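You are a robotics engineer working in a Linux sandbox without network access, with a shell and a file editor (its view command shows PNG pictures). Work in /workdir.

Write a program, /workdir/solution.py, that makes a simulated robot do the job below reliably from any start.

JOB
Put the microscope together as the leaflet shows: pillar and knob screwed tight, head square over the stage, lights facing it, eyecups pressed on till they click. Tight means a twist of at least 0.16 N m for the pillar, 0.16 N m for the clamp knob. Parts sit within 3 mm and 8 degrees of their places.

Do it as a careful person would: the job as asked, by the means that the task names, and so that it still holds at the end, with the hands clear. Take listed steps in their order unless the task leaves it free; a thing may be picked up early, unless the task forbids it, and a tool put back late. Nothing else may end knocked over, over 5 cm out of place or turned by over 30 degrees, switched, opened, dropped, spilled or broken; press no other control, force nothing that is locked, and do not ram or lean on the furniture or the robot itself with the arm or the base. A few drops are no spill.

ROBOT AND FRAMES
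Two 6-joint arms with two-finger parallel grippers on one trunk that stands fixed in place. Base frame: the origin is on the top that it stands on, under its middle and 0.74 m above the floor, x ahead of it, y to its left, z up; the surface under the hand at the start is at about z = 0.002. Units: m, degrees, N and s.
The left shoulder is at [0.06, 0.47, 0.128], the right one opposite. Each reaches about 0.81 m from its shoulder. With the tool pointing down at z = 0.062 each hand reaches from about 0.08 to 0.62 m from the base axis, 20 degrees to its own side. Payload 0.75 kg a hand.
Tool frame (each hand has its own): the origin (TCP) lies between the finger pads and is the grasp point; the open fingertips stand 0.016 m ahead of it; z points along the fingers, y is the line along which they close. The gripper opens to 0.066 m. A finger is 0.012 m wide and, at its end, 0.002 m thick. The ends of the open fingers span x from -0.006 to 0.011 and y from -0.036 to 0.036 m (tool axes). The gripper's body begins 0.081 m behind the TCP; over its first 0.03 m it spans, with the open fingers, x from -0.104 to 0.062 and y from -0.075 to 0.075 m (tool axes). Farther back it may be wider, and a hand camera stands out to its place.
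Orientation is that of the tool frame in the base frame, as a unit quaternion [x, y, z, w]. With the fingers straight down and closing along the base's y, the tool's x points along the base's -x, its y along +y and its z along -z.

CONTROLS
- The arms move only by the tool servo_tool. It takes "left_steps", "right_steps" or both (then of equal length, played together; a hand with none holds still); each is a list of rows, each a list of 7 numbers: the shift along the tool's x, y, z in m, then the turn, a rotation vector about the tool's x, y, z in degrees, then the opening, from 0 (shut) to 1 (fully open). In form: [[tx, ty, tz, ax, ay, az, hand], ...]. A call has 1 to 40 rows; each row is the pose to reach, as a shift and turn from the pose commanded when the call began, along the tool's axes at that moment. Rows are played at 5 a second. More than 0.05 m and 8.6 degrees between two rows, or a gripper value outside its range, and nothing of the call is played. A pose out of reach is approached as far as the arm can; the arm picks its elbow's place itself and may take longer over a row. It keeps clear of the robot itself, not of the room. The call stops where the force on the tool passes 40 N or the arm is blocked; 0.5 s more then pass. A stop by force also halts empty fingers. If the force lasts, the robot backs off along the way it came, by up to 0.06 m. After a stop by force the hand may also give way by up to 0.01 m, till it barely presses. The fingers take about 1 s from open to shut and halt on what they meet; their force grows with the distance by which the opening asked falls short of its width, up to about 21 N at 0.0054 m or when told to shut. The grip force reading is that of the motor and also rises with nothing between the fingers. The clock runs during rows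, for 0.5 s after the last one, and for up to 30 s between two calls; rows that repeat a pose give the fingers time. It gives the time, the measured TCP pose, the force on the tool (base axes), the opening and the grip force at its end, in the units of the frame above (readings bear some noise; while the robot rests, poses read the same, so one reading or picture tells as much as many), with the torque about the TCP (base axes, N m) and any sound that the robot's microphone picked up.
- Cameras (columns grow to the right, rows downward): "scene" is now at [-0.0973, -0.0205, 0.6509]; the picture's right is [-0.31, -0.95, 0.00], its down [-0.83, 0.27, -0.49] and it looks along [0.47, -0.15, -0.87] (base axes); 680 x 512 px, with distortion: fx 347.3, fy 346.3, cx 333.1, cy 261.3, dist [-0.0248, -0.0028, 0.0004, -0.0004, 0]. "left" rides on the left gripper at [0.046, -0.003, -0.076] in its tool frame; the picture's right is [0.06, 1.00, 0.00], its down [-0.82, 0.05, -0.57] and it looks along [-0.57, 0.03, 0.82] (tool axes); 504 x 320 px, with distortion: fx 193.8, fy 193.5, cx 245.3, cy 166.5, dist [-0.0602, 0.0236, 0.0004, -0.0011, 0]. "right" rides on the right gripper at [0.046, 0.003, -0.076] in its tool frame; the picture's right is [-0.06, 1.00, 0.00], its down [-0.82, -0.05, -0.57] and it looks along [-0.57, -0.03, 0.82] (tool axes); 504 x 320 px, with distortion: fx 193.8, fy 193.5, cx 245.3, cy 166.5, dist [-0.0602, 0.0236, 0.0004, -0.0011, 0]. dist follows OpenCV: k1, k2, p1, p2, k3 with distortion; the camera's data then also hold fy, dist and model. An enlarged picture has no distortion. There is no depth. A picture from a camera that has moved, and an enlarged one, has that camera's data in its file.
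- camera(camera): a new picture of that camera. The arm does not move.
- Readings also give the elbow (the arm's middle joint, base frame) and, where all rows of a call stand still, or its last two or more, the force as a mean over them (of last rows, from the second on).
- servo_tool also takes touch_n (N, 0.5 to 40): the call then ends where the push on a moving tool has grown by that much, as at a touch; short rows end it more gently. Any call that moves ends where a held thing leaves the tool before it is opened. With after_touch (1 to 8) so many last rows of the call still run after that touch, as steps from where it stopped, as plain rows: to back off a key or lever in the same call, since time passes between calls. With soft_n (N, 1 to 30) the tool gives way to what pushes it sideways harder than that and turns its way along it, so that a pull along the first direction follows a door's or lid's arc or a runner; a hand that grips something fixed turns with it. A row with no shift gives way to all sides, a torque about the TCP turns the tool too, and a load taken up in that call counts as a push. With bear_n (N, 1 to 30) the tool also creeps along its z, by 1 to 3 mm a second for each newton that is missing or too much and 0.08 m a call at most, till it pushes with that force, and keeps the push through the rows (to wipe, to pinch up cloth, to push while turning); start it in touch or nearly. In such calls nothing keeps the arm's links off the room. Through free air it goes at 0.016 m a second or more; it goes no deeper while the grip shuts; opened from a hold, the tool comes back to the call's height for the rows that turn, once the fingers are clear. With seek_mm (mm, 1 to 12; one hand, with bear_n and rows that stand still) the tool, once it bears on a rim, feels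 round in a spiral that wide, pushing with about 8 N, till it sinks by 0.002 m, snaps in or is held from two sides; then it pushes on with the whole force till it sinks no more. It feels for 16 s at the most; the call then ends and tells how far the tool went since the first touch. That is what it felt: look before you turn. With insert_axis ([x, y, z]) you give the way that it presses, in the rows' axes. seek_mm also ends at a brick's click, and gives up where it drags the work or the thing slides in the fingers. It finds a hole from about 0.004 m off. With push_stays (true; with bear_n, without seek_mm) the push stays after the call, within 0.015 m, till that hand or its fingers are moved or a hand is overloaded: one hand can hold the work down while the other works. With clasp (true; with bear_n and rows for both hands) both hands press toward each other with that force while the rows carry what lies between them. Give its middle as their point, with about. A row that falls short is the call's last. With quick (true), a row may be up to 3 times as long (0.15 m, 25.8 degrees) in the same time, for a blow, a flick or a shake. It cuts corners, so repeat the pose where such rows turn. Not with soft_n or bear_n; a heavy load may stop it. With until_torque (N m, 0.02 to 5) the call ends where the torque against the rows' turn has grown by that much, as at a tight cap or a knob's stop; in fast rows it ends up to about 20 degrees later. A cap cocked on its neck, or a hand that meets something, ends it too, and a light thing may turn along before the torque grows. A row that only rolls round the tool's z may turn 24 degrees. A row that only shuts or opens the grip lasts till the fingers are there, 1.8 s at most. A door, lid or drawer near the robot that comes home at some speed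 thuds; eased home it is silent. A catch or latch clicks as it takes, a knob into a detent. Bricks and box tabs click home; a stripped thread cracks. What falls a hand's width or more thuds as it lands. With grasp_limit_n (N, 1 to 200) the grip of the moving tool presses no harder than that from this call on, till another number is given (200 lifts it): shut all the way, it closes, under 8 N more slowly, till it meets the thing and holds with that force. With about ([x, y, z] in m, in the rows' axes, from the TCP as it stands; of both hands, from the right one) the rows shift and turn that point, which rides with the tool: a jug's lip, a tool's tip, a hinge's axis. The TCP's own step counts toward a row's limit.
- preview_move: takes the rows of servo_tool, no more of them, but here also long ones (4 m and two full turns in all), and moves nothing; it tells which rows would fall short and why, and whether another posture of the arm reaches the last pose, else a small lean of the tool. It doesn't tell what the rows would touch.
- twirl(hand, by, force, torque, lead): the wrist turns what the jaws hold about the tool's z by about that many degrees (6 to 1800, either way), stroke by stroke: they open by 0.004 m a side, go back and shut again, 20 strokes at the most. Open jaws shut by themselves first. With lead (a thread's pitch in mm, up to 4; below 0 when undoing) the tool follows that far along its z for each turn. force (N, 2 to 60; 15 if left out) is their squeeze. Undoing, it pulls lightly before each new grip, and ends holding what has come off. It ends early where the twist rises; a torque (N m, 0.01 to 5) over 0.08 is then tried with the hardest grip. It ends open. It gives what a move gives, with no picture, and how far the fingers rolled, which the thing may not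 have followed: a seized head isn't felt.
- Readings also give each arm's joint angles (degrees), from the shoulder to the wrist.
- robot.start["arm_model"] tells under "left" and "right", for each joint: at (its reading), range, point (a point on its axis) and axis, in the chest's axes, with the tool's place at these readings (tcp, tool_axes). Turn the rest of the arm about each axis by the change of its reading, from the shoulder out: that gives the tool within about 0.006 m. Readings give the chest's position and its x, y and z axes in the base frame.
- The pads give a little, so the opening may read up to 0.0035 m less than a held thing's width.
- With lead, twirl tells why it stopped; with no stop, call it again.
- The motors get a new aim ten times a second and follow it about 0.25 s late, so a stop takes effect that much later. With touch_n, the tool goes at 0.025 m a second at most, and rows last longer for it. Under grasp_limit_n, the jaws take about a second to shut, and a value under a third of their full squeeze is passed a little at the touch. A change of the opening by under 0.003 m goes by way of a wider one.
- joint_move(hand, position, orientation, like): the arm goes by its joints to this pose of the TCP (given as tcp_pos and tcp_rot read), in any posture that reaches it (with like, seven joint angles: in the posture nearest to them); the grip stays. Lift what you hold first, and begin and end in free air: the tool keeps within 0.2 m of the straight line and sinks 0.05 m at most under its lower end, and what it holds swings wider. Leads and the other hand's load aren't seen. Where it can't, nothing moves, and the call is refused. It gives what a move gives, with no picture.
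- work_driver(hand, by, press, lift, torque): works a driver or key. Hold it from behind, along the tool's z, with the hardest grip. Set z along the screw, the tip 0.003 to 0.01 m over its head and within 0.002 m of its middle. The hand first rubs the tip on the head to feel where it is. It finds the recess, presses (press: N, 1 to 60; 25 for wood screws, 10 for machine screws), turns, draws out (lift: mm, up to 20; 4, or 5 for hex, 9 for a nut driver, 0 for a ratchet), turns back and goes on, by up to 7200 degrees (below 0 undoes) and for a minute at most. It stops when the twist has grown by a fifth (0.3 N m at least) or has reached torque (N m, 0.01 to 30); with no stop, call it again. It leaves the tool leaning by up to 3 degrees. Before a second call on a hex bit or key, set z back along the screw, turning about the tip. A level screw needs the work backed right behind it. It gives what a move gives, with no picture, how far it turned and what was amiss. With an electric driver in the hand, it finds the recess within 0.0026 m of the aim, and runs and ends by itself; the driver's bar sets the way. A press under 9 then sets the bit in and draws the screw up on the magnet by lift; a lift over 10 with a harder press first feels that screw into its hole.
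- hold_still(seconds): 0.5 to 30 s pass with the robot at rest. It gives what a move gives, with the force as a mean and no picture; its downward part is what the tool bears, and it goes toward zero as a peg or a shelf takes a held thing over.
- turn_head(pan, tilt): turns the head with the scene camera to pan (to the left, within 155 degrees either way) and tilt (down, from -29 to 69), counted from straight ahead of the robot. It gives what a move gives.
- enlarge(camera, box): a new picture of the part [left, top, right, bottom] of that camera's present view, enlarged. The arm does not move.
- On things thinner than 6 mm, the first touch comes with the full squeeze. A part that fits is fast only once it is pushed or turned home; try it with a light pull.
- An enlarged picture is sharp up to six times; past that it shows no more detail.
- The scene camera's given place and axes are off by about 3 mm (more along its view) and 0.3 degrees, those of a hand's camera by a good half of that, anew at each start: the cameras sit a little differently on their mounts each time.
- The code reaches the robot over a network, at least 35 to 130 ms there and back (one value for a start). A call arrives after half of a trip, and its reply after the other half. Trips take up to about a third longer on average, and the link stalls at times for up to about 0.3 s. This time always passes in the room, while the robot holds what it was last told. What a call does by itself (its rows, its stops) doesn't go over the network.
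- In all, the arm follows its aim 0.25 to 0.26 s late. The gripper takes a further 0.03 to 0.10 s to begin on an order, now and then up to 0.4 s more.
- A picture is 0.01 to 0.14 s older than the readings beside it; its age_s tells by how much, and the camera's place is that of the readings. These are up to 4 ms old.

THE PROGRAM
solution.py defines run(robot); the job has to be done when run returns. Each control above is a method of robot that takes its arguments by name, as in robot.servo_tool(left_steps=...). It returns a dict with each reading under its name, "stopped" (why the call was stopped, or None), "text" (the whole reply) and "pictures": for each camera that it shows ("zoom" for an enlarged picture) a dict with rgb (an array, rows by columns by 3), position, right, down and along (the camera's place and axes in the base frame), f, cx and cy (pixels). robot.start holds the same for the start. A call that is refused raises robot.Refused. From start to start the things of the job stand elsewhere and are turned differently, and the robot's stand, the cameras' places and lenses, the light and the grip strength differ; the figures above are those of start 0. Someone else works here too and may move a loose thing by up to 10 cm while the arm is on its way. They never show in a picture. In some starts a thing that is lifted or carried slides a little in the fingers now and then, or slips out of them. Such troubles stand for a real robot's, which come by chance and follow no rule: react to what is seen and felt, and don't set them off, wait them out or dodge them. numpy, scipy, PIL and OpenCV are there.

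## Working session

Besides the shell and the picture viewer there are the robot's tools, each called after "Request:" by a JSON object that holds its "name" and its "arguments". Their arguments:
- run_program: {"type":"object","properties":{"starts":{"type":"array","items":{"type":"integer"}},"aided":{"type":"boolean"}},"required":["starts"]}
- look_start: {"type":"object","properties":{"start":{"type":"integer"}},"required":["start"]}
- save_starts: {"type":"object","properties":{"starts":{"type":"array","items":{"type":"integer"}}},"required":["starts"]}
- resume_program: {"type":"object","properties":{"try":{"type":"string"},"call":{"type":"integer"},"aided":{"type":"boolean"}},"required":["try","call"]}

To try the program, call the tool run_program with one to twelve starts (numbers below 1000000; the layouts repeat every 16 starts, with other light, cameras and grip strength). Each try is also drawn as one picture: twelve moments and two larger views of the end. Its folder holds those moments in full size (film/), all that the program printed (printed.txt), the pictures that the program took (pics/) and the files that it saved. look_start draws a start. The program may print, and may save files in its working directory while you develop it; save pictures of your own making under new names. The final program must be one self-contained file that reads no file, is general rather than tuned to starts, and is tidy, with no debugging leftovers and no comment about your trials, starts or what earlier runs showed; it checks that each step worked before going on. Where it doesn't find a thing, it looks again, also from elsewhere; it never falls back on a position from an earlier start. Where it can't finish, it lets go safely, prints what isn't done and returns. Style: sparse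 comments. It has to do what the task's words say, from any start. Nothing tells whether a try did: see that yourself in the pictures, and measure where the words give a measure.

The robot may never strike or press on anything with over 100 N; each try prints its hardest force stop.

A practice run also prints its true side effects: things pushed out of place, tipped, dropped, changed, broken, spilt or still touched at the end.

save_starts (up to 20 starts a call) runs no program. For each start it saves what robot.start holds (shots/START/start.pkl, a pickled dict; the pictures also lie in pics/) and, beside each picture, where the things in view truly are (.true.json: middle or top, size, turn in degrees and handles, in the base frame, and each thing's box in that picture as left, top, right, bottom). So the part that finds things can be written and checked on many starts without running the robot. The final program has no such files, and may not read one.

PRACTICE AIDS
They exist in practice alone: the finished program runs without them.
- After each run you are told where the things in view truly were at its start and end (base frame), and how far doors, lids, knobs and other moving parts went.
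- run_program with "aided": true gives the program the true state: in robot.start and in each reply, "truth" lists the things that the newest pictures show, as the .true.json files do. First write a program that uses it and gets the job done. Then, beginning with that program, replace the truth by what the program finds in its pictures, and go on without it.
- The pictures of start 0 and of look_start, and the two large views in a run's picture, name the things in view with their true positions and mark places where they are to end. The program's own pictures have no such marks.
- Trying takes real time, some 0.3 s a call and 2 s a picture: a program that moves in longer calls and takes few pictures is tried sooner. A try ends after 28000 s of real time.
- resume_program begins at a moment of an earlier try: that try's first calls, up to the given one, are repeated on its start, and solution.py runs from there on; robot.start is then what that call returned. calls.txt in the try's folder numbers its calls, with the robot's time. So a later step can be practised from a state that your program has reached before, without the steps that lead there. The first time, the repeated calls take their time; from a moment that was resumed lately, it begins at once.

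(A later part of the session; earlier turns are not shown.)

```bash
cd /workdir; cat src/i_bench.py src/j_hands.py
```

```text
# ---------------------------------------------------------------- seeing the bench

AREA = (0.04, 0.62, -0.6, 0.27)
SIGHT = (0.02, 0.76, -0.68, 0.36)
PARK = {'left': (0.27, 0.45, 0.3), 'right': (0.27, -0.56, 0.3)}
LOOKOUTS = [('right', 0.24, -0.46), ('right', 0.44, -0.42), ('right', 0.2, -0.22), ('left', 0.26, 0.2), ('right', 0.42, -0.16)]
BASE_DOUBT = doubt((1, 1, 0.1), (0.05, 0.05, 0.5))


class Lost(Trouble):
    def __init__(self, part, how='is not where it was'):
        super().__init__(f'the {part.kind} {how}')
        self.part = part


def pointing_down(side, place):
    place = vec(*place)
    return pose(tool_axes(-EZ, level(heading(place - SHOULDER[side]) + 90)), place)


def corners(body):
    return apply(body.T, body.mesh.points[::5])


def blot(image, top, bodies):
    for body in bodies:
        hull = cv2.convexHull(top.project(apply(body.T, body.mesh.points)).astype(np.int32))
        cv2.fillConvexPoly(image, hull, 0)
        cv2.polylines(image, [hull], True, 0, 9)
    return image


def leaflet_dots(top, bodies):
    """Points on the sheets that lean against the wall, and on the wall behind them."""
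    rgb = top.rgb
    paper = (np.ptp(rgb, axis=2) < 0.2 * rgb.max(2)).astype(np.uint8)
    paper = cv2.morphologyEx(paper, cv2.MORPH_CLOSE, np.ones((9, 9)))
    paper = blot(paper, top, [b for b in bodies if b.kind in ('base', 'head', 'bracket', 'pillar')])
    paper = cv2.morphologyEx(paper, cv2.MORPH_OPEN, np.ones((60, 50)))
    labels = cv2.connectedComponents(paper)[1]
    paper = np.isin(labels, labels[0][labels[0] > 0])
    paper[int((SIGHT[1] - 0.36) * MAP_SCALE):] = False
    u = np.arange(0, paper.shape[1], 5)
    u = u[paper[:, u].any(0)]
    if not len(u):
        return np.zeros((0, 3))
    feet = np.column_stack([SIGHT[1] - (len(paper) - paper[::-1, u].argmax(0)) / MAP_SCALE, SIGHT[3] - u / MAP_SCALE, 0 * u])
    sheets = feet[:, None] + np.linspace(0, 1, 60)[:, None] * vec(0.16, 0, 0.27)
    wall = np.stack(np.meshgrid(np.percentile(feet[:, 0], 50) + 0.16, np.arange(-0.7, 0.5, 0.01), np.arange(0, 0.6, 0.01)), -1)
    return np.vstack([sheets.reshape(-1, 3), wall.reshape(-1, 3)])


def bare_spots(top, bodies):
    """Places on the table, each with the distance to the nearest edge that is not one of these bodies'."""
    smooth = cv2.GaussianBlur(top.rgb, (0, 0), 1.2)
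    slope = np.linalg.norm(np.dstack([cv2.Sobel(smooth, -1, *d) for d in ((1, 0), (0, 1))]), axis=2)
    plain = (blot(slope, top, bodies) < 0.25) & top.seen
    clear = cv2.distanceTransform(plain.astype(np.uint8), cv2.DIST_L2, 5) / MAP_SCALE
    places = np.array([(x, y, 0) for x in np.arange(0.1, 0.5, 0.02) for y in np.arange(-0.5, 0.11, 0.02)])
    u, v = top.project(places).astype(int).T
    return places, clear[v, u]


class Bench:
    """Keeps track of the parts and the hands by what the cameras show."""

    def __init__(self, robot):
        self.robot = robot
        self.arms = {side: Arm(robot, side) for side in ('right', 'left')}
        self.missing = [Body(MESHES[kind], kind=kind) for kind, n in COUNT.items() for _ in range(n)]
        self.base = self.missing[0]
        self.parts, self.inspected, self.shunned, self.walls, self.scene = [], [], [], np.zeros((0, 3)), None

    def loose(self):
        return [p for p in self.parts if p.parent is None and p.kind in PINCHES]

    def room(self, *without):
        return Room([p for p in self.parts if p not in without], self.walls, self.scene.T[:3, 3], self.shunned)

    def robot_bodies(self):
        return [b for arm in self.arms.values() for b in [arm.hand] + arm.fingers]

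    def carry(self, arm, T):
        load = apply(arm.held.local, arm.held.mesh.skin[::3]) if arm.held else np.zeros((0, 3))
        arm.follow(arm.paced(route(self.room(arm.held), arm, T, load), 0.03 if arm.held else 0.04))

    def park(self, arm):
        T = pointing_down(arm.side, PARK[arm.side])
        if norm(arm.T[:3, 3] - T[:3, 3]) > 0.05:
            self.carry(arm, T)

    def take_turn(self, arm):
        for other in self.arms.values():
            if other is not arm:
                self.park(other)
        if not arm.calibrated:
            self.calibrate(arm)

    def chart(self):
        views = [self.scene.view(balance=not self.parts)]
        x0, x1, y0, y1 = AREA
        box = zoom_box(views[0], np.array([[x, y, z] for x in (x0, x1) for y in (y0, y1) for z in (0, 0.1)]), 0)
        return views + self.scene.tiles(box, 3, 3)

    def survey(self):
        """Clears the view, finds the parts, and corrects the scene camera's place by them."""
        for arm in self.arms.values():
            out = arm.T[:3, 3] - SHOULDER[arm.side]
            lifted = SHOULDER[arm.side] * (1, 1, 0) + level(heading(out)) * min(norm(out[:2]), 0.38) + EZ * max(0.3, arm.T[2, 3])
            stations = [arm.near(pointing_down(arm.side, p)) for p in (lifted, PARK[arm.side])]
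            arm.follow(arm.paced([arm.q] + stations, 0.04))
        for pan, tilt in (-22, 56), (-32, 52), (-12, 60):
            self.robot.turn_head(pan=pan, tilt=tilt)
            self.scene = Eye(self.robot, 'scene', self.robot.camera(camera='scene')['pictures']['scene'])
            views = self.chart()
            top = map_of(views, SIGHT)
            self.find(top, AREA)
            if self.base in self.parts:
                break
        else:
            raise Trouble('the base was not found')
        free = {p: lying_doubt(p) for p in self.parts}
        free[self.base], free[self.scene] = doubt((6, 6, 0.1), (0.05, 0.05, 5)), doubt(4, 0.4)
        fit(views[1:] + self.scene.zoom(corners(self.base)), self.parts, free, reaches=(3, 2, 1.2, 1))
        top = map_of(views, SIGHT)
        self.find_all(top)
        self.walls, self.spots = leaflet_dots(top, self.parts), bare_spots(top, self.parts)

    def find(self, top, area, **how):
        """Takes up those of the missing parts that the map shows."""
        wanted = [p for p in self.missing if p.parent is None]
        if wanted:
            for body in detect(top, [p.kind for p in wanted], self.parts + self.robot_bodies(), area, **how):
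                part = next(p for p in self.missing if p.kind == body.kind and p.parent is None)
                part.T = resting('base', EZ, heading(body.T[:3, 0]), body.middle, TABLE) if part is self.base else body.T
                self.parts += [p for p in self.missing if p.rides_on(part)]
                self.missing = [p for p in self.missing if p not in self.parts]

    def find_all(self, top, area=SIGHT):
        """Looks for the missing parts where they were, as they usually stand, as they lie after a fall, and on the base."""
        self.find(top, area, guesses=self.guesses())
        self.find(top, area, ups=FALLEN)
        if self.base in self.parts:
            x, y, _ = self.base.middle
            ups = {kind: USUAL[kind] + FALLEN.get(kind, []) for kind in PINCHES}
            self.find(top, (x - 0.1, x + 0.1, y - 0.1, y + 0.1), ups=ups, floor=0.021)

    def guesses(self):
        return [(p.kind, p.T) for p in self.missing if p.local[:3, 3].any()]

    def forget(self, part):
        part.attach(None)
        self.missing += [p for p in self.parts if p.rides_on(part)]
        self.parts = [p for p in self.parts if p not in self.missing]
        self.inspected = [p for p in self.inspected if p in self.parts]

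    def strays(self, view, least, parts):
        """The parts that the view should show plainly, but does not."""
        others = self.parts + [b for arm in self.arms.values() for b in arm.links()]
        return [p for p in parts if colour_share(view, p, others)[1] > (0.3 if p is self.base else 0.8) and quality(view, p, others) < least]

    def watch(self):
        for part in self.strays(self.scene.view(), 0.3, self.loose() + [self.base]):
            raise Lost(part)

    def review(self):
        """Looks the bench over again, and finds the parts that are no longer where they were."""
        for arm in self.arms.values():
            self.park(arm)
        top = map_of(self.chart(), SIGHT)
        for group in [self.base], [p for p in self.parts + self.missing if p is not self.base]:
            group = [p for p in group if p in self.parts and p.parent not in self.robot_bodies()]
            for part in self.strays(top, 1.0, group):
                if part.parent is None and part not in self.inspected:
                    fit([top], [part], {part: 4 * (BASE_DOUBT / 10 if part is self.base else lying_doubt(part))}, self.parts, (3, 1.5))
            for part in self.strays(top, 0.5, group):
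                self.forget(part)
            if self.base in self.missing:
                kept, self.missing = [p for p in self.missing if not p.rides_on(self.base)], [p for p in self.missing if p.rides_on(self.base)]
                self.find(top, SIGHT, guesses=self.guesses())
                self.missing += kept
        self.find_all(top)
        self.spots = bare_spots(top, self.parts)

    def search(self, kind):
        """Looks for a part with the hands' cameras, from one place after another."""
        part = next(p for p in self.missing if p.kind == kind)
        aim = part.middle if part.local[:3, 3].any() else vec(0.35, -0.15, 0)
        for side, x, y in sorted(LOOKOUTS, key=lambda at: abs(norm(aim[:2] - at[1:]) - 0.22)):
            arm = self.arms[side]
            T = pose(tool_axes(-EZ, level(heading(aim - (x, y, 0)) + 90)), (x, y, 0.3))
            if arm.held or arm.joints(T) is None:
                continue
            self.take_turn(arm)
            arm.opening = WIDEST
            self.carry(arm, T)
            views = [arm.eye.view()]
            views += arm.eye.tiles([0, 0, *views[0].size], 2, 2)
            self.align(arm, views[0])
            self.find_all(map_of(views, SIGHT))
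            if sum(p.kind == kind for p in self.missing) == 0 or part in self.parts:
                return
        raise Trouble(f'the {kind} is nowhere to be seen')

    def calibrate(self, arm):
        """Finds where the hand truly is, from over the table, and where its camera sits on it."""
        aim = self.base.middle if arm.side == 'right' else vec(0.24, 0.1, 0)
        arm.opening = WIDEST
        self.carry(arm, pointing_down(arm.side, aim * (1, 1, 0) + (0, -0.04 if arm.side == 'right' else 0.04, 0.24)))
        wide = arm.eye.view(balance=True)
        tips = np.vstack([apply(f.T, np.array([[0, 0, 0.016], [0, 0, -0.02]])) for f in arm.fingers])
        fit(arm.eye.zoom(tips, 25), arm.fingers, {arm.eye: doubt(1.5, 0.1)}, reaches=(3, 2, 1))
        covariance = self.align(arm, wide)[1]
        if covariance is None:
            raise Trouble(f'the {arm.side} camera does not show the parts')
        arm.learn(covariance)
        arm.calibrated = True

    def sight(self, arm, views, landmarks, subjects, reaches, priors):
        """Fits the hand and the subjects, allowing for small errors in the landmarks' places."""
        loose = {b: doubt(2, 2) if b.kind == 'light' else doubt(0.8, 0.5) for b in landmarks if b not in subjects and b is not self.base}
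        kept = {b: b.local for b in loose}
        share, covariance = fit(views, [b for b in dict.fromkeys([*subjects, *landmarks]) if b.mesh], {arm.hand: arm.doubt()} | subjects | loose,
                                self.parts + self.robot_bodies(), reaches, priors, most=160)
        for b, local in kept.items():
            b.local = local
        return share, covariance[:6, :6]

    def align(self, arm, view):
        """Corrects the hand's pose by all that its camera shows."""
        shown = [p for p in self.parts if not p.rides_on(arm.hand) and view.shows(view.project(p.middle), -40)]
        prior, best = arm.T, (0.0, arm.T, None)
        root, chance = np.linalg.cholesky(np.linalg.inv(arm.doubt())), np.random.default_rng(0)
        reaches = (10, 5, 2.5, 1.5) if arm.calibrated else (25, 15, 8, 4, 2)
        for attempt in range(12 if shown else 0):
            arm.hand.T = moved(prior, root @ chance.normal(size=6) * (attempt > 0))
            share, covariance = self.sight(arm, [view], shown, {}, reaches, {arm.hand: prior})
            best = max(best, (share, arm.T, covariance), key=lambda b: b[0])
            if best[0] > (0.6 if arm.calibrated else 0.7) - 0.02 * attempt:
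                break
        arm.hand.T = best[1] if best[0] > 0.35 else prior
        return shown, best[2] if best[0] > 0.35 else None

    def portrait(self, part):
        """The scene camera's view of a resting part, for use when a hand hides it."""
        views = self.scene.zoom(corners(part), 14)
        for view in views:
            view.robot_then = [Body(b.mesh, b.T) for arm in self.arms.values() for b in arm.links()]
        return views

    def inspect(self, part):
        """Finds how high a part lies, by looking at it from a second place."""
        for arm in sorted(self.arms.values(), key=lambda arm: norm(part.middle - SHOULDER[arm.side]) + 0.15 * (arm.side == 'left')):
            out = (part.middle - SHOULDER[arm.side]) * (1, 1, 0)
            T = pointing_down(arm.side, SHOULDER[arm.side] * (1, 1, 0) + unit(out) * np.clip(norm(out) - 0.04, 0.2, 0.47) + EZ * 0.2)
            if arm.joints(T) is not None:
                self.take_turn(arm)
                earlier = self.portrait(part)
                self.carry(arm, T)
                self.look(arm, {part: lying_doubt(part) / 9}, corners(part), earlier)
                break
        self.inspected.append(part)

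    def look(self, arm, subjects, focus, earlier=None, least=0.45):
        """Fits the hand and the subjects (a dict of their information matrices) to close views of the focus points."""
        wide = arm.eye.view()
        close = arm.eye.zoom(focus, 25)
        far = self.scene.zoom(focus, 14) if earlier is None else earlier
        priors = {b: b.local for b in [arm.hand, self.scene, *subjects]}
        shown = self.align(arm, wide)[0]
        others = self.parts + self.robot_bodies()
        fit([wide] + far, list(subjects), subjects, others, (8, 5, 3), priors)
        views = [wide] + close + far
        parallax = {self.scene: doubt(0.1, 0.1, pivot=self.base.middle - self.scene.T[:3, 3])} if far else {}
        covariance = self.sight(arm, views, shown, subjects | parallax, (3, 1.8, 1), priors)[1]
        scores = {b: max(quality(v, b, others) for v in views if not v.robot_then) for b in subjects}
        if min(scores.values()) < least:
            for b, local in priors.items():
                b.local = local
            raise Lost(min(scores, key=scores.get))
        arm.learn(covariance)
        return scores


# ---------------------------------------------------------------- picking and placing

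LEAN = {'pillar': 0, 'knob': 0, 'eyecup': 16, 'eyepiece': 23, 'head': 16, 'bracket': 16}
DETOUR = 2.0


def held_doubt(arm, slip=1.0):
    """How a part can have moved between the fingers."""
    pivot = apply(arm.T, vec(0, 0, 0.01)) - arm.held.T[:3, 3]
    return doubt(vec(2.5 * slip, 0.3, 2.5 * slip), vec(0.4, 6 * slip, 0.6), arm.T, pivot)


def distance(a, b):
    return cKDTree(apply(a.T, a.mesh.skin)).query(apply(b.T, b.mesh.skin[::3]))[0].min()


class Handler(Bench):
    def stops(self, part, room, side=None, room_wanted=1):
        """Poses in which the part may be put down for a while, upright or with that side up, each with a cost."""
        up = EZ if side is None else side
        span = np.linalg.norm(apply(resting(part.kind, up), part.mesh.points)[:, :2], axis=1).max()
        places, bare = self.spots
        free = np.array([room.free(np.array([p + EZ * z for z in (0.01, 0.04, 0.08)]), 16) for p in places])
        costs = room_wanted * ramp(free - span, 0.02 + 0.03 * room_wanted, 0.01) + 1.5 * ramp(bare - span, 0.012, -0.005)
        chosen = []
        for k in np.argsort(costs):
            if bare[k] > 0.6 * span and free[k] > span + 0.012 and all(norm(places[k] - places[j]) > 0.035 for j in chosen):
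                chosen.append(k)
        yaws = [0] if part.kind in ROUND and side is None else range(0, 360, 30)
        return [(costs[k], twins(part.kind, resting(part.kind, up, yaw, places[k], TABLE))) for k in chosen[:40] for yaw in yaws]

    def holds(self, part, cramped=False):
        """The holds (an arm and a grasp each) for a part as it lies, and those of them that serve to fit it."""
        holds = [(arm, grasp) for grasp in grasps(part, cramped) for arm in self.arms.values()]
        return holds, [(arm, grasp) for arm, grasp in holds if abs(grasp.lean) <= LEAN.get(part.kind, 180) and grasp.cost < MAKESHIFT]

    def plan(self, part, goals, perches):
        """The cost of taking the part to one of the goals, the first move of that, and whether it is the only one."""
        room = self.room(part)
        start, end = Site(room, part, twins(part.kind, part.T)), Site(room, part, [raised(T, 2 * MM) for T in goals])
        holds, last = self.holds(part)
        direct = best_move(start, end, last)
        plans = [(direct.cost, direct, True)]
        if direct.cost > DETOUR + 0.5 and best_move(start, Anywhere(), holds).arm:
            ways = [(self.stops(part, room, lying_up(part) if perches else None), last)] if not perches or part.T[2, 2] < 0.9 else []
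            if perches:
                ways.append(([(1.0, [raised(T, 2 * MM)]) for T in perches], self.holds(Body(part.mesh, goals[0], kind=part.kind))[1]))
            for stops, onward in ways:
                limit = min(30, *(plan[0] - DETOUR for plan in plans))
                cost, move = best_detour(room, part, start, end, stops, holds, onward, limit)
                plans.append((cost + DETOUR, move, False))
        return min(plans, key=lambda plan: plan[0])

    def aside(self, part, cramped=False, hold=None):
        """A move that puts the part down in the open, upright if that can be done."""
        room = self.room(part)
        holds, last = self.holds(part, cramped)
        start = Anywhere() if hold else Site(room, part, twins(part.kind, part.T))
        last = [(arm, grasp) for arm, grasp in last if arm.side == 'right']
        sides = [None] * (part.kind != 'light') + [part.side if hold else lying_up(part)] * (part.kind in ROUND + ('light',))
        for side in sides if hold or best_move(start, Anywhere(), holds).arm else []:
            stops = [(cost, poses) for cost, poses in self.stops(part, room, side, 3) if hold or norm(poses[0][:2, 3] - part.T[:2, 3]) > 0.07]
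            move = best_detour(room, part, start, Anywhere(), stops, [hold] if hold else holds, last if side is None else holds)[1]
            if move.arm:
                return move
        return Move()

    def resting_on(self, part):
        """The loose parts that would be lifted along with this one."""
        way = cKDTree(np.vstack([apply(raised(part.T, h), part.mesh.skin) for h in (0.005, 0.01, 0.02, 0.035)]))
        return [p for p in self.loose() if p is not part and way.query(apply(p.T, p.mesh.skin), distance_upper_bound=0.01)[0].min() < 1.8 * MM]

    def in_the_way(self, part, cramped):
        """The loose parts without which the fingers would get at this one."""
        near = sorted((p for p in self.loose() if p is not part and distance(p, part) < 0.1), key=lambda p: distance(p, part))
        holds = self.holds(part, cramped)[0]
        for group in [[p] for p in near[:4]] + [near[:k] for k in range(2, len(near) + 1)]:
            if best_move(Site(self.room(part, *group), part, twins(part.kind, part.T)), Anywhere(), holds).arm:
                yield from group

    def approach(self, part, move):
        """Goes to the part, looks at it closely, and puts the open fingers round it."""
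        arm, grasp = move.arm, move.grasp
        self.take_turn(arm)
        part.T, arm.opening, arm.grasp = move.start, grasp.opening, grasp
        self.intent, earlier = grasp.tool_at(part), self.portrait(part)
        self.carry(arm, backed(self.intent, grasp.standoff))
        self.watch()
        for distance in (grasp.standoff, 0.018):
            arm.settle(backed(grasp.tool_at(part), distance), 2.5)
            unsure = lying_doubt(part) * 2 if part.parent is None else doubt(1, 1)
            self.look(arm, {part: unsure}, corners(part), earlier, 0.5)
        T = grasp.tool_at(part)
        arm.settle(backed(T, 0.018), min(2.5, (grasp.opening - grasp.width) / MM / 4))
        arm.glide(backed(T, 0.006), 0.006)
        arm.settle(backed(T, 0.005), 1.2)
        arm.glide(T, 0.003, touching=True)

    def pick(self, part, move):
        arm, grasp = move.arm, move.grasp
        self.approach(part, move)
        arm.grip(0)
        if not -0.005 < arm.width - grasp.width < 0.003:
            raise Lost(part, 'was missed')
        part.side = lying_up(part)
        part.attach(arm.hand)
        closing = part.local[1, :3] * (1, 1, 0) if part.kind in ROUND + ('light',) else grasp.closing
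        point, R = apply(part.local, grasp.point * MM), swing(part.local[:3, :3] @ closing, EY)
        part.local, arm.held = pose(R, point * (1, 0, 1) - R @ point) @ part.local, part

    def lift(self, arm, height):
        """Goes straight up that far, or as far as the arm can."""
        for share in (1, 0.75, 0.5, 0.25):
            if arm.line(arm.T, raised(arm.T, share * height), -3):
                return arm.glide(raised(arm.T, share * height), 0.008, touching=True)

    def hover(self, arm, host, seat, height):
        """Holds the part over its seat on the host, as both cameras see them."""
        part = arm.held
        target = lambda h: raised(host.T @ seat, h) @ inv(part.local)
        self.intent = target(0)
        self.carry(arm, target(height + 0.012))
        if not host.mesh:
            self.watch()
        for slip, h in ((1, height + 0.012), (0.15, height), (0.1, height)):
            arm.settle(target(h), 2)
            subjects = {part: held_doubt(arm, slip)} | ({host: doubt(0.8, 0.8), self.base: BASE_DOUBT} if host.mesh else {})
            self.look(arm, subjects, np.vstack([corners(part), apply(host.T @ seat, part.mesh.points[::5])]))
            d = gap(arm.T, target(h))
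            if (h == height or not host.mesh) and norm(d[:2]) < 3 * MM and np.degrees(norm(d[3:])) < 2.5:
                break
        q = arm.joints(target(0), 0)
        fingers, rest = (0, 0) if q is None else self.room(part).around(arm, q, (arm.grasp.opening, arm.width), TABLE - 1.5 * MM)
        if fingers < 1.2 * MM or rest < 3 * MM:
            raise Trouble(f'the {part.kind} sits badly in the fingers')

    def lower(self, arm, host, seat, entry, rest=0.0, newtons=5):
        """Lets the part down past the rim at the entry height; gives the height at which it came to rest."""
        part = arm.held
        target = lambda h: raised(host.T @ seat, h) @ inv(part.local)
        height = lambda: part.T[2, 3] - (host.T @ seat)[2, 3]
        arm.glide(target(entry + 0.005), 0.006)
        arm.settle(target(entry + 0.004), 0.9 if host.mesh else 2, part.local[:3, 3])
        arm.glide(target(max(entry - 0.004, rest - 0.001)), 0.003, touching=True)
        before = np.inf
        while rest - 0.006 < height() < before - 1.5 * MM:
            before = height()
            arm.press(newtons)
        return height()

    def let_go(self, arm, parent=None):
        part, arm.held = arm.held, None
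        part.attach(parent)
        arm.relax()
        arm.grip(arm.grasp.opening)
        self.back_off(arm)

    def back_off(self, arm):
        for share in (1, 0.75, 0.5):
            if arm.line(arm.T, backed(arm.T, share * arm.grasp.standoff), -3):
                return arm.glide(backed(arm.T, share * arm.grasp.standoff), 0.012)

    def set_down(self, arm, T):
        part, table = arm.held, Body()
        self.hover(arm, table, T, 0.01)
        if self.lower(arm, table, T, 0.002, newtons=2) > 0.008:
            raise Trouble(f'something is under the {part.kind}')
        self.let_go(arm)
        self.look(arm, {part: lying_doubt(part)}, corners(part), least=0.6)
        self.inspected.append(part)

    def put_aside(self, arm):
        """Puts down what the hand holds, as it holds it now."""
        grasp = copy(arm.grasp)
        grasp.tool = inv(arm.held.local)
        move = self.aside(arm.held, hold=(arm, grasp))
        if not move.arm:
            move = self.aside(arm.held, hold=(arm, arm.grasp))
        if not move.arm:
            raise Trouble(f'there is no place for the {arm.held.kind}')
        self.set_down(arm, move.end)
```

```bash
cd /workdir; cat src/k_job.py; echo ------; cat dev/hook.py dev/build.sh dev/x.py dev/looks.py dev/sub.py dev/lib.py dev/off.py
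```

```text
# ---------------------------------------------------------------- the job

PITCH = {'pillar': 1.5 * MM, 'knob': 1.25 * MM}
TIGHT, WRIST = 0.25, 160
MOST_SETBACKS, MOST_MOVES = 14, 60


def place(x, y, z, yaw=0):
    return pose(rot(EZ, yaw), vec(x, y, z) * MM)


class Seat:
    """Where a part belongs on its host, and the heights over that at which it enters and at which it rests unforced."""

    def __init__(self, kind, below, local, entry, rest=0.0):
        self.kind, self.below, self.local, self.entry, self.rest = kind, below, local, entry * MM, rest * MM
        self.part, self.fast = None, False

    @property
    def T(self):
        return (self.below.part or self.below).T @ self.local

    def miss(self, part):
        """How far the part is off this seat: its shift, and its tilt and turn in degrees."""
        d = inv(self.T) @ part.T
        turn = 0 if self.kind in ROUND else wrap(2 * heading(d[:3, 0])) / 2 if self.kind == 'head' else heading(d[:3, 0])
        return d[:3, 3], angle(d[:3, 2], EZ), turn

    def holds(self, part):
        offset, tilt, turn = self.miss(part)
        offset[2] -= np.clip(offset[2], 0, self.rest)
        return norm(offset) < 2.4 * MM and tilt < 6 and abs(turn) < (20 if self.kind == 'light' else 4)


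def seats_on(base):
    """The leaflet's steps, each a list of seats."""
    ground = Seat('base', None, None, 0)
    ground.part = base
    bracket = Seat('bracket', ground, place(0, STAGE, 115.3), 53)
    head = Seat('head', bracket, place(0, 0, -12.3), 42.3)
    eyepieces = [Seat('eyepiece', head, place(x, 0, 84.2), 18.8) for x in (-TUBE, TUBE)]
    return [[Seat('plate', ground, place(0, STAGE, 18.7), 2.5)],
            [Seat('light', ground, place(x, STAGE, 19.8, yaw), 9) for x, yaw in ((SOCKET, 180), (-SOCKET, 0))],
            [Seat('pillar', ground, place(0, STUD, 20.7), 10, 4.5)],
            [bracket], [Seat('knob', ground, place(0, STUD, 160), 9, 8)], [head], eyepieces,
            [Seat('eyecup', seat, place(0, 0, 32.8), 6.4, 3) for seat in eyepieces]]


class Job(Handler):
    def __init__(self, robot):
        super().__init__(robot)
        self.steps = seats_on(self.base)
        self.seats = [seat for step in self.steps for seat in step]
        self.intent = self.latest = None

    def guesses(self):
        seats = [s for s in self.seats if not s.part and s.below.part in self.parts]
        return super().guesses() + [(s.kind, s.T) for s in seats]

    def take_stock(self):
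        """Notes which seats are filled."""
        for seat in self.seats:
            if seat.part and (seat.part.parent is None or not seat.below.part):
                seat.part.attach(None)
                seat.part, seat.fast = None, False
            if not seat.part and seat.below.part in self.parts:
                for part in self.loose():
                    if part.kind == seat.kind and seat.holds(part) and not seat.part:
                        part.attach(seat.below.part)
                        seat.part, seat.fast = part, not seat.rest

    def regrip(self, arm, T, newtons):
        """Lets go of a screwed part, winds the wrist back, and takes hold again at this tool pose."""
        arm.grip(arm.grasp.width + 0.011)
        arm.roll(-WRIST)
        arm.settle(pose(tool_axes(-EZ, arm.T[:3, 1]), T[:3, 3]), 1.3)
        arm.grip(0, newtons)

    def catches(self, arm):
        """Starts the thread, and tries it with a light pull."""
        arm.roll(WRIST, 12, until_torque=0.1)
        T = arm.T
        arm.glide(raised(T, 0.004), 0.003, touching=True)
        caught = arm.T[2, 3] < T[2, 3] + 2.2 * MM
        arm.relax()
        return caught

    def screw(self, arm, seat):
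        """Runs the part down its thread, stroke by stroke, and tightens it."""
        pitch, stopped = PITCH[seat.kind], False
        grip, left = seat.T @ shift(0, 0, arm.grasp.tool[2, 3]), np.clip(seat.miss(arm.held)[0][2], 0, seat.rest - pitch)
        for _ in range(int(seat.rest / pitch * 1.2) + 7):
            self.regrip(arm, raised(grip, max(left, 0)), 200 if stopped else 8)
            if stopped:
                if arm.roll(arm.q[5] + 70, 2, until_torque=TIGHT):
                    arm.grip(arm.grasp.opening)
                    arm.held.T = seat.T
                    return True
                arm.grip(0, 8)
            before = arm.q[5]
            stopped = arm.roll(WRIST, until_torque=0.1)
            left -= (arm.q[5] - before) / 360 * pitch
        return False

    def click(self, arm):
        for newtons in (10, 15, 20, 25):
            if not arm.clicked:
                arm.press(newtons)
        return arm.clicked

    def insert(self, arm, seat, goal):
        """Puts the held part into its seat, or on its thread."""
        part, host, screwed = arm.held, seat.below.part, seat.kind in SCREWED
        local = inv(host.T) @ goal
        if screwed:
            local = local @ pose(rot(EZ, arm.near(goal @ inv(part.local))[5] + WRIST - 10))
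        height = lambda: seat.miss(part)[0][2]
        enough = seat.rest + max(2.5 * MM, (seat.entry - seat.rest) / 2)
        for attempt in range(3):
            self.hover(arm, host, local, seat.entry + 0.008)
            if screwed and angle(part.local[:3, 2], -EZ) > 4.5 + len(self.shunned):
                raise Trouble(f'the {seat.kind} sits crooked in the fingers')
            arm.clicked = False
            self.lower(arm, host, local, seat.entry, seat.rest, 3 if screwed else 5)
            if height() > enough and attempt:
                arm.press(6, seek_mm=6)
            if height() < enough and (not screwed or self.catches(arm)):
                return
            arm.relax()
            self.lift(arm, seat.entry + 0.012 - height())
        raise Trouble(f'the {seat.kind} does not go in')

    def fasten(self, arm, seat):
        """Screws or presses the part home if it needs that, lets go, and looks whether it sits right."""
        part, seat.part = arm.held, arm.held
        fast = self.screw(arm, seat) if seat.kind in SCREWED else self.click(arm) if seat.kind == 'eyecup' else True
        seat.fast = fast
        self.let_go(arm, seat.below.part)
        self.look(arm, {part: doubt(2, 3), self.base: BASE_DOUBT}, corners(part))
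        if not (fast and seat.rest) and not seat.holds(part):
            part.attach(None)
            raise Trouble(f'the {seat.kind} does not sit right')
        if not fast:
            raise Trouble(f'the {seat.kind} is not fast yet')

    def size_up(self, part):
        if part not in self.inspected and (part.kind == 'light' or abs(part.T[2, 2]) < 0.9):
            self.inspect(part)

    def choose(self, seats):
        """The next move toward filling one of these empty seats: a part, its move, and whether that leads to a seat."""
        kind, goals = seats[0].kind, [T for seat in seats for T in twins(seat.kind, seat.T)]
        perches = [T @ pose(rot(EZ, a)) for T in goals for a in (90, 180, 270) if kind == 'light']
        parts = sorted((p for p in self.loose() if p.kind == kind), key=lambda p: (p is not self.latest, len(self.resting_on(p))))
        for other in self.resting_on(parts[0]):
            self.size_up(other)
            move = self.aside(other)
            if move.arm:
                return other, move, False
        for part in parts:
            self.size_up(part)
            cost, move, direct = self.plan(part, goals, perches)
            if move.arm:
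                return part, move, direct
        crowd = sorted((p for p in self.loose() if norm(p.middle - goals[0][:3, 3]) < 0.2 and p.kind != kind), key=lambda p: -p.middle[2])
        for cramped in (False, True):
            for part in parts:
                first = crowd if part is self.latest and not cramped else [part]
                for other in itertools.chain(first, self.in_the_way(part, cramped)):
                    move = self.aside(other, cramped)
                    if move.arm:
                        return other, move, False
        raise Trouble(f'the {kind} cannot be taken')

    def step(self, seats):
        """Makes one move toward finishing these seats."""
        for arm in self.arms.values():
            if arm.held:
                return self.put_aside(arm)
        if self.base in self.missing:
            return self.search('base')
        for seat in seats:
            if seat.part and not seat.fast:
                site = Site(self.room(seat.part), seat.part, twins(seat.kind, seat.part.T))
                move = best_move(site, Anywhere(), self.holds(seat.part)[1])
                if not move.arm:
                    raise Trouble(f'the {seat.kind} cannot be taken')
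                self.pick(seat.part, move)
                move.arm.clicked = False
                return self.fasten(move.arm, seat)
        seats = [seat for seat in seats if not seat.part]
        if not any(p.kind == seats[0].kind for p in self.loose()):
            return self.search(seats[0].kind)
        part, move, direct = self.choose(seats)
        self.latest, arm = part, move.arm
        self.pick(part, move)
        self.lift(arm, max([0.03] + [s.entry + 0.012 for s in seats if norm(s.miss(part)[0]) < s.entry + 0.01 and s.kind == part.kind]))
        seat = min(seats, key=lambda s: norm(s.T[:3, 3] - move.end[:3, 3]))
        if norm(seat.T[:3, 3] - move.end[:3, 3]) > 0.005:
            return self.set_down(arm, move.end)
        self.insert(arm, seat, raised(move.end, -2 * MM))
        if direct:
            return self.fasten(arm, seat)
        self.let_go(arm)
        self.look(arm, {part: doubt(2, 3)}, corners(part))

    def withdraw(self, arm):
        """Gets the hand clear after a setback, leaving a seated part where it is."""
        arm.read(self.robot.hold_still(seconds=0.5))
        part = arm.held
        seat = next((s for s in self.seats if part and s.part is part), None)
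        if seat:
            self.let_go(arm, seat.below.part)
        elif part and arm.width > arm.grasp.width * 0.5 and arm.opening == 0:
            arm.relax()
            self.lift(arm, 0.065)
        elif arm.grasp and arm.T[2, 3] < 0.28:
            if part:
                arm.held = None
                self.forget(part)
            arm.relax()
            arm.grip(max(arm.opening, arm.grasp.opening))
            self.back_off(arm)

    def recover(self, trouble):
        if self.intent is not None:
            self.shunned.append(self.intent)
        self.intent = None
        for arm in self.arms.values():
            self.withdraw(arm)
        if isinstance(trouble, Lost) and trouble.part in self.loose():
            self.forget(trouble.part)
        self.review()

    def assemble(self):
        self.survey()
        setbacks, trouble, checked = 0, None, False
        for _ in range(MOST_MOVES):
            try:
                if trouble:
                    self.recover(trouble)
                trouble = None
                self.take_stock()
                open_steps = [seats for seats in self.steps if not all(seat.fast for seat in seats)]
                if open_steps:
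                    checked = False
                    self.step(open_steps[0])
                elif checked:
                    return
                else:
                    self.review()
                    checked = True
            except (Trouble, self.robot.Refused) as error:
                print(f'Setback: {error}.')
                setbacks, trouble = setbacks + 1, error
                if setbacks > MOST_SETBACKS:
                    return
------


# ---- development only
import pickle, os, time
np.set_printoptions(precision=1, suppress=True, linewidth=200)
KIND={'microscope base':'base','gooseneck light':'light','stage plate':'plate','focus bracket':'bracket','microscope head':'head','eyepiece':'eyepiece','pillar':'pillar','clamp knob':'knob','eyecup':'eyecup'}
LOG = open('log.txt', 'w')
def log(*a): print(f'[{Spy.n}]', *a, file=LOG, flush=True)
class Spy:
    n = 0; truth = []
    def __init__(self, robot): self.r = robot; self.start = robot.start; self.Refused = robot.Refused
    def __getattr__(self, name):
        def call(**k):
            r = getattr(self.r, name)(**k); Spy.n += 1
            if r.get('truth') and name == 'camera' and k['camera'] == 'scene': Spy.truth = r['truth']
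            extra = {a: np.round(b, 2).tolist() if isinstance(b, list) else b for a, b in k.items() if not a.endswith('steps') and a != 'grasp_limit_n'}
            if name not in ('camera', 'enlarge', 'turn_head') and (extra or r.get('stopped') or 'sound' in r['text']):
                s = 'left' if 'left_steps' in k or k.get('hand') == 'left' else 'right'
                keep = [l for l in r['text'].splitlines() if not l.startswith(('left', 'right', 'chest', 'head pan', 'truth', 'time_s'))]
                log('  ', name, extra, 't', r['time_s'], 'F', r.get(s + '_mean force', r[s + '_force']), 'Tq', r[s + '_torque'], 'w', r[s + '_grip_width'], '|', ' / '.join(keep)[:500])
            return r
        return call
def draw(view, bodies, others=(), k=1):
    im = (np.clip(view.rgb * 0.85, 0, 1) ** 0.7 * 255).astype(np.uint8)
    im = cv2.resize(im, None, fx=k, fy=k, interpolation=cv2.INTER_CUBIC)
    for b in bodies:
        o = Outline(view, b, list(bodies) + list(others), spacing=5, most=800)
        o.search(3)
        for p, t, fa in zip(o.at, o.match(1.2)[1], o.faint):
            cv2.circle(im, tuple(np.round(((p + .5) * k - .5) * 16).astype(int)), 12, ((0, 255, 255) if fa else (0, 255, 0)) if t > .25 else ((255, 0, 255) if fa else (255, 0, 0)), -1, cv2.LINE_AA, 4)
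    return im
def strip(ims, name):
    ims = [cv2.resize(i, (i.shape[1] * 320 // i.shape[0], 320), interpolation=cv2.INTER_AREA) for i in ims]
    cv2.imwrite(name, np.hstack(ims)[..., ::-1])
def pr(d): return f'{d[:3] * 1000} {np.degrees(d[3:])}'
_look = Bench.look
def look(self, arm, subjects, *a, **k):
    T0 = arm.T; L = {b: b.T if b.parent is None else b.local for b in subjects}; t0 = time.process_time()
    q = _look(self, arm, subjects, *a, **k)
    log('look', arm.side[0], 'hand', pr(gap(T0, arm.T)), '|', ' | '.join(f'{b.kind} q={q[b]:.2f} {pr(gap(L[b], b.local))}' for b in subjects), f'cpu {time.process_time() - t0:.1f}')
    strip([draw(v, self.parts + arm.fingers, self.robot_bodies()) for v in self.views], f'look{Spy.n:04d}.jpg')
    return q
Bench.look = look
def wrap_log(cls, name, after=None):
    f = getattr(cls, name)
    def g(self, *a, **k):
        t0 = time.process_time(); r = f(self, *a, **k)
        log(name, after(self, r, *a) if after else '', f'cpu {time.process_time() - t0:.1f}'); return r
    setattr(cls, name, g)
wrap_log(Bench, 'survey', lambda s, r: ' '.join(f'{p.kind}:{p.score:.2f}' for p in s.parts))
wrap_log(Bench, 'calibrate', lambda s, r, arm: f'{arm.error[:6]} {arm.error[6:9]*1000} eye {arm.eye.local[:3,3]*1000}')
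wrap_log(Bench, 'plan', lambda s, r, part, *a: f'{part.kind} at {part.middle*1000} cost {r[0]:.2f} direct {r[2]} ' + (f'{r[1].arm.side} lean {r[1].grasp.lean} q {r[1].arm.joints(r[1].start @ r[1].grasp.tool)} -> {r[1].arm.joints(r[1].end @ r[1].grasp.tool)} end {r[1].end[:3,3]*1000}' if r[1].arm else ''))
wrap_log(Arm, 'grip', lambda s, r, o, *a: f'{o:.3f} -> {s.width}')
wrap_log(Bench, 'lower', lambda s, r, *a: f'{r*1000:.1f}')
wrap_log(Arm, 'roll', lambda s, r, *a: f'{r} q {s.q} T {s.T[:3,3]*1000} tq {s.torque[2]} F {s.force}')
_glide = Arm.glide
def glide(self, T, *a, **k):
    d0 = gap(self.T, T); _glide(self, T, *a, **k); log('     glide', pr(d0), '->', pr(gap(self.T, T)), 'F', self.force, 'play', np.round(self.play * 100).astype(int))
Arm.glide = glide
def save(bench, name):
    objs = {'parts': bench.parts}
    class P(pickle.Pickler):
        def persistent_id(self, o):
            if isinstance(o, Spy): return ('robot',)
            if isinstance(o, Mesh): return ('mesh', [k for k, m in ALL_MESHES.items() if m is o][0])
            if isinstance(o, type) and o.__name__ in globals() and globals()[o.__name__] is o and o.__module__ == Bench.__module__: return ('cls', o.__name__)
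    bench.views = []
    with open(f'{name}_{Spy.n + Spy.base}.pkl', 'wb') as f: P(f).dump(bench)
    log('saved', name)
def load(robot, path, call=None):
    class U(pickle.Unpickler):
        def persistent_load(self, p): return robot if p[0] == 'robot' else ALL_MESHES[p[1]] if p[0] == 'mesh' else globals()[p[1]]
    b = U(open(__import__('glob').glob('/workdir/runs/' + path)[0], 'rb')).load(); Spy.base = call or int(__import__('glob').glob('/workdir/runs/' + path)[0].split('_')[-1][:-4])
    r = robot.hold_still(seconds=0.5)
    for arm in b.arms.values(): arm.read(r); arm.play = getattr(arm, 'play', PLAY)
    return b
Spy.base = 0
ALL_MESHES = dict(MESHES, palm=PALM, f0=FINGERS[0], f1=FINGERS[1], t0=TIPS[0], t1=TIPS[1])
def truth(bench, kinds):
    bench.robot.camera(camera='scene')
    for t in Spy.truth:
        if KIND.get(t['name']) in kinds: log('   truth', t['name'], t['centre'], 'yaw', t.get('yaw'), 'tilt', t.get('tilt'), t.get('foot_top_z'))
_lower = Bench.lower
def lower(self, arm, *a, **k):
    part = arm.held
    log('   before lower: local tilt', np.degrees(np.arcsin(part.local[:2,2])), 'pos', part.local[:3,3]*1000, 'est tilt', round(angle(part.T[:3,2],EZ),1), part.middle*1000)
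    if Spy.truth or self.robot.start.get('truth'): truth(self, [part.kind])
    return _lower(self, arm, *a, **k)
Bench.lower = lower
#!/bin/sh
cd /workdir && cat src/*.py "$@" > solution.py && python -m py_compile solution.py
def run(robot):
    robot = Spy(robot); b = Job(robot)
    b.survey(); b.steps = seats_on(b.base); save(b,'survey')
    part = b.named('knob')[0]
    def tell(s):
        if part.parent: log(s, 'local tilt', np.degrees(np.arcsin(part.local[:2,2])), 'pos', part.local[:3,3]*1000, 'est tilt', angle(part.T[:3,2],EZ), part.middle*1000)
        truth(b,['knob'])
    for depth,dx in ((10,0.3),(7,0.3),(13,0.3),(10,2.7)):
        PINCHES['knob'] = [((0, 0, 17.5), 33.2, (depth,))]
        def frame(self, closing):
            R = tool_axes(rot(closing, self.lean) @ -EZ, closing)
            return pose(R, (self.point - R @ (dx, 0, TIP - self.depth)) * MM)
        Grasp.frame = frame
        log('=====', depth, dx)
        room = b.room(part)
        stops = [T for c,T in b.stops(part, room) if c < 0.3 and -0.45 < T[1,3] < -0.1 and T[0,3] < 0.45 and norm(T[:3,3]-part.T[:3,3])>0.1]
        cost, move, direct = b.plan(part, [G for T in stops[:3] for G in twins('knob', T)])
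        b.grasp(part, move); arm = move.arm
        tell('gripped')
        arm.glide(raised(arm.T, 0.03), 0.01); tell('lifted')
        b.look(arm, {part: held_doubt(arm)}, corners(part)); tell('looked')
        b.set_down(arm, raised(move.end,-2*MM) if direct else move.end); tell('down')
import sys,glob,cv2,numpy as np
d=sys.argv[1]; lo=int(sys.argv[2]) if len(sys.argv)>2 else 0; hi=int(sys.argv[3]) if len(sys.argv)>3 else 9999
fs=[f for f in sorted(glob.glob(f'/workdir/runs/{d}*/look*.jpg')) if lo<=int(f[-8:-4])<=hi]
ims=[cv2.putText(cv2.imread(f),f[-8:-4],(5,20),0,.7,(0,0,255),2) for f in fs]
W=max(i.shape[1] for i in ims)
cv2.imwrite('/tmp/a.png',np.vstack([np.pad(i,((0,0),(0,W-i.shape[1]),(0,0))) for i in ims]))
def sub(path, *pairs):
    path='/workdir/'+path
    s=open(path).read()
    for a,b in zip(pairs[::2],pairs[1::2]):
        if isinstance(a,tuple): a=s[s.index(a[0]):s.index(a[1],s.index(a[0]))] if a[1] else s[s.index(a[0]):]
        assert a in s,(path,a)
        s=s.replace(a,b)
    open(path,'w').write(s)
import sys, pickle, json, glob, os, time
sys.path.insert(0, '/workdir/dev')
from sheet import sheet
for f in sorted(glob.glob('/workdir/src/*.py')):
    exec(compile(open(f).read(),f,'exec'))
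np.set_printoptions(precision=2, suppress=True, linewidth=170)
def draw(view, bodies, others=(), crop=None, k=2, gamma=0.7):
    im = (np.clip(view.rgb * 0.85, 0, 1) ** gamma * 255).astype(np.uint8)
    im = cv2.resize(im, None, fx=k, fy=k, interpolation=cv2.INTER_CUBIC)
    for b in bodies:
        o = Outline(view, b, list(bodies) + list(others), spacing=4, most=1500)
        o.search(3)
        for p, t, fa in zip(o.at, o.match(1.2)[1], o.faint):
            cv2.circle(im, tuple(np.round(((p + .5) * k - .5) * 16).astype(int)), 14, ((0, 255, 255) if fa else (0, 255, 0)) if t > .25 else ((255, 0, 255) if fa else (255, 0, 0)), -1, cv2.LINE_AA, 4)
    if crop is not None:
        p = view.project(apply(crop.T, crop.mesh.points)) * k
        lo = np.maximum(p.min(0) - 15 * k, 0).astype(int); hi = np.maximum(p.max(0) + 15 * k, lo + 5).astype(int)
        c = im[lo[1]:hi[1], lo[0]:hi[0]]
        im = c if c.size else im
    return im
KIND={'microscope base':'base','gooseneck light':'light','stage plate':'plate','focus bracket':'bracket','microscope head':'head','eyepiece':'eyepiece','pillar':'pillar','clamp knob':'knob','eyecup':'eyecup'}
def scatter(x,y,k=None,size=300,title=''):
    im=np.full((size,size,3),255,np.uint8); x=np.array(x,float); y=np.array(y,float)
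    u=10+(x-x.min())/(np.ptp(x)+1e-9)*(size-20); v=size-10-(y-y.min())/(np.ptp(y)+1e-9)*(size-40)
    C=[(200,0,0),(0,160,0),(0,0,220),(0,160,200),(160,0,160),(0,0,0)]
    for i in range(len(x)): cv2.circle(im,(int(u[i]),int(v[i])),2,C[int(k[i])%6 if k is not None else 0],-1)
    cv2.putText(im,f'{title} x[{x.min():.2f},{x.max():.2f}] y[{y.min():.2f},{y.max():.2f}]',(3,14),0,.42,(0,0,0),1); cv2.rectangle(im,(0,0),(size-1,size-1),(99,99,99))
    return im
import os; os.environ['OMP_NUM_THREADS']=os.environ['OPENBLAS_NUM_THREADS']='1'
exec(open('/workdir/dev/lib.py').read())
class Fake:
    def __init__(s,n): s.start=pickle.load(open(f'/workdir/shots/{n}/start.pkl','rb'))
def offline(n):
    b=Job(Fake(n)); L=pickle.load(open(f'/workdir/dev/layout{n}.pkl','rb'))
    
    for k,T in L['parts']:
        p=next(p for p in b.missing if p.kind==k); p.T=T; b.missing.remove(p); b.parts.append(p)
    b.walls=L['walls']; b.spots=L['spots']; b.scene=Body(None,L['cam'])
    for arm in b.arms.values():
        T=pointing_down(arm.side,PARK[arm.side]); arm.note(T,arm.joints(T))
    def inspect(p):
        t=cKDTree(np.vstack([apply(o.T,o.mesh.skin) for o in b.parts if o.kind=='rack']))
        while lowest(p)<0 or (t.query(apply(p.T,p.mesh.skin))[0]<0.0012).sum()>6: p.T=shift(unit(b.scene.T[:3,3]-p.middle)*0.0005)@p.T
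        b.inspected.append(p)
    b.inspect=inspect
    return b
ALL_MESHES = dict(MESHES, palm=PALM, f0=FINGERS[0], f1=FINGERS[1], link=LINK)
def load(path):
    class U(pickle.Unpickler):
        def persistent_load(self, p): return None if p[0] == 'robot' else ALL_MESHES[p[1]] if p[0] == 'mesh' else globals()[p[1]]
    return U(open(glob.glob('/workdir/runs/'+path)[0], 'rb')).load()
def S(x,y,z,yaw=0): return pose(rot(EZ,yaw),vec(x,y,z)*MM)
```

View /workdir/start0/pics/000_scene.png

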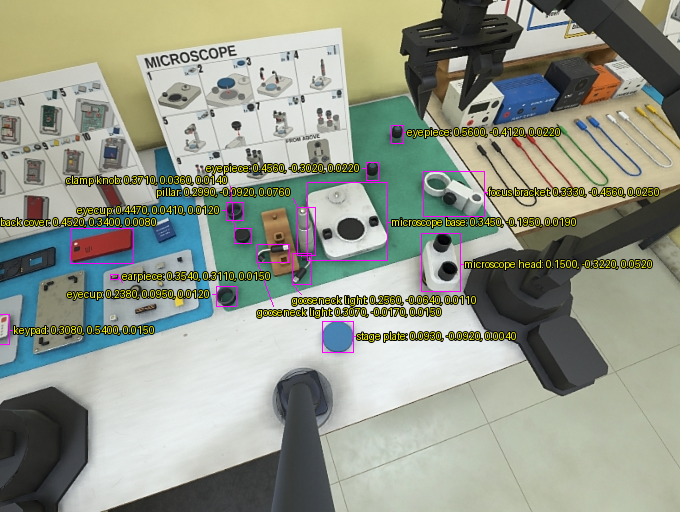

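```bash
cd /workdir; ls runs | tail -30; ls runs/019_start3; cat shots/0/pics/*scene*.true.json | head -c 2500; nproc; free -g
```

```text
005_start7
006_start1
006_start10
006_start11
006_start12
006_start13
006_start14
006_start15
006_start3
006_start4
006_start6
006_start7
006_start8
007_start0
007_start9
008_start9
009_start9
010_start9
011_start25
012_start12
013_start12
014_start12
015_start12
016_start12
017_start12
018_start28
018_start4
019_start12
019_start2
019_start3
calls.txt
film.png
log.txt
look0024.jpg
printed.txt
solution.py
survey_16.pkl
{"time_s": 0.0, "things": [{"name": "microscope base", "centre": [0.345, -0.195, 0.019], "size": [0.14, 0.186, 0.033], "yaw": -90.0, "tilt": 0, "foot_top_z": [0.002, 0.035], "box": [307, 182, 387, 260]}, {"name": "gooseneck light", "centre": [0.256, -0.064, 0.011], "size": [0.033, 0.016, 0.07], "yaw": 39.0, "tilt": 92, "foot_top_z": [0.0, 0.022], "box": [292, 253, 311, 284]}, {"name": "gooseneck light", "centre": [0.307, -0.017, 0.015], "size": [0.033, 0.016, 0.07], "yaw": 171.0, "tilt": 90, "foot_top_z": [-0.001, 0.031], "box": [257, 244, 289, 262]}, {"name": "stage plate", "centre": [0.093, -0.092, 0.004], "size": [0.06, 0.06, 0.008], "yaw": 170.0, "tilt": 0, "foot_top_z": [0.0, 0.008], "box": [322, 321, 353, 352]}, {"name": "focus bracket", "centre": [0.333, -0.456, 0.025], "size": [0.062, 0.143, 0.045], "yaw": 123.0, "tilt": 0, "foot_top_z": [0.002, 0.047], "box": [423, 171, 484, 216]}, {"name": "microscope head", "centre": [0.15, -0.322, 0.052], "size": [0.096, 0.055, 0.103], "yaw": 162.0, "tilt": 0, "foot_top_z": [0.0, 0.103], "box": [421, 233, 460, 291]}, {"name": "eyepiece", "centre": [0.456, -0.302, 0.022], "size": [0.03, 0.03, 0.04], "yaw": 15.0, "tilt": 0, "foot_top_z": [0.002, 0.042], "box": [366, 162, 378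, 180]}, {"name": "eyepiece", "centre": [0.56, -0.412, 0.022], "size": [0.03, 0.03, 0.04], "yaw": 26.0, "tilt": 0, "foot_top_z": [0.002, 0.042], "box": [391, 125, 403, 143]}, {"name": "pillar", "centre": [0.299, -0.092, 0.076], "size": [0.03, 0.03, 0.148], "yaw": -88.0, "tilt": 0, "foot_top_z": [0.002, 0.15], "box": [297, 207, 315, 255]}, {"name": "clamp knob", "centre": [0.371, 0.036, 0.014], "size": [0.034, 0.034, 0.023], "yaw": -83.0, "tilt": 0, "foot_top_z": [0.002, 0.025], "box": [234, 228, 251, 243]}, {"name": "eyecup", "centre": [0.447, 0.041, 0.012], "size": [0.038, 0.036, 0.019], "yaw": -33.0, "tilt": 0, "foot_top_z": [0.002, 0.021], "box": [226, 202, 243, 220]}, {"name": "eyecup", "centre": [0.238, 0.095, 0.012], "size": [0.038, 0.036, 0.019], "yaw": -125.0, "tilt": 0, "foot_top_z": [0.002, 0.021], "box": [216, 286, 236, 306]}, {"name": "keypad", "centre": [0.308, 0.54, 0.015], "size": [0.05, 0.047, 0.005], "yaw": -87.0, "tilt": 0, "foot_top_z": [0.013, 0.018], "box": [-20, 314, 9, 344]}, {"name": "back cover", "centre": [0.452, 0.34, 0.008], "size": [0.054, 0.128, 0.012], "yaw": -2.0, "tilt": 0, "foot_top_z": [0.002, 0.014], "box": [70, 228, 133, 263]}, {"name": "earpiece", "centre": [0.354, 0.311, 0.015], "size": [0.015, 0.007, 0.02
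               total        used        free      shared  buff/cache   available
Mem:               3           0           3           0           0           3
Swap:              0           0           0
```

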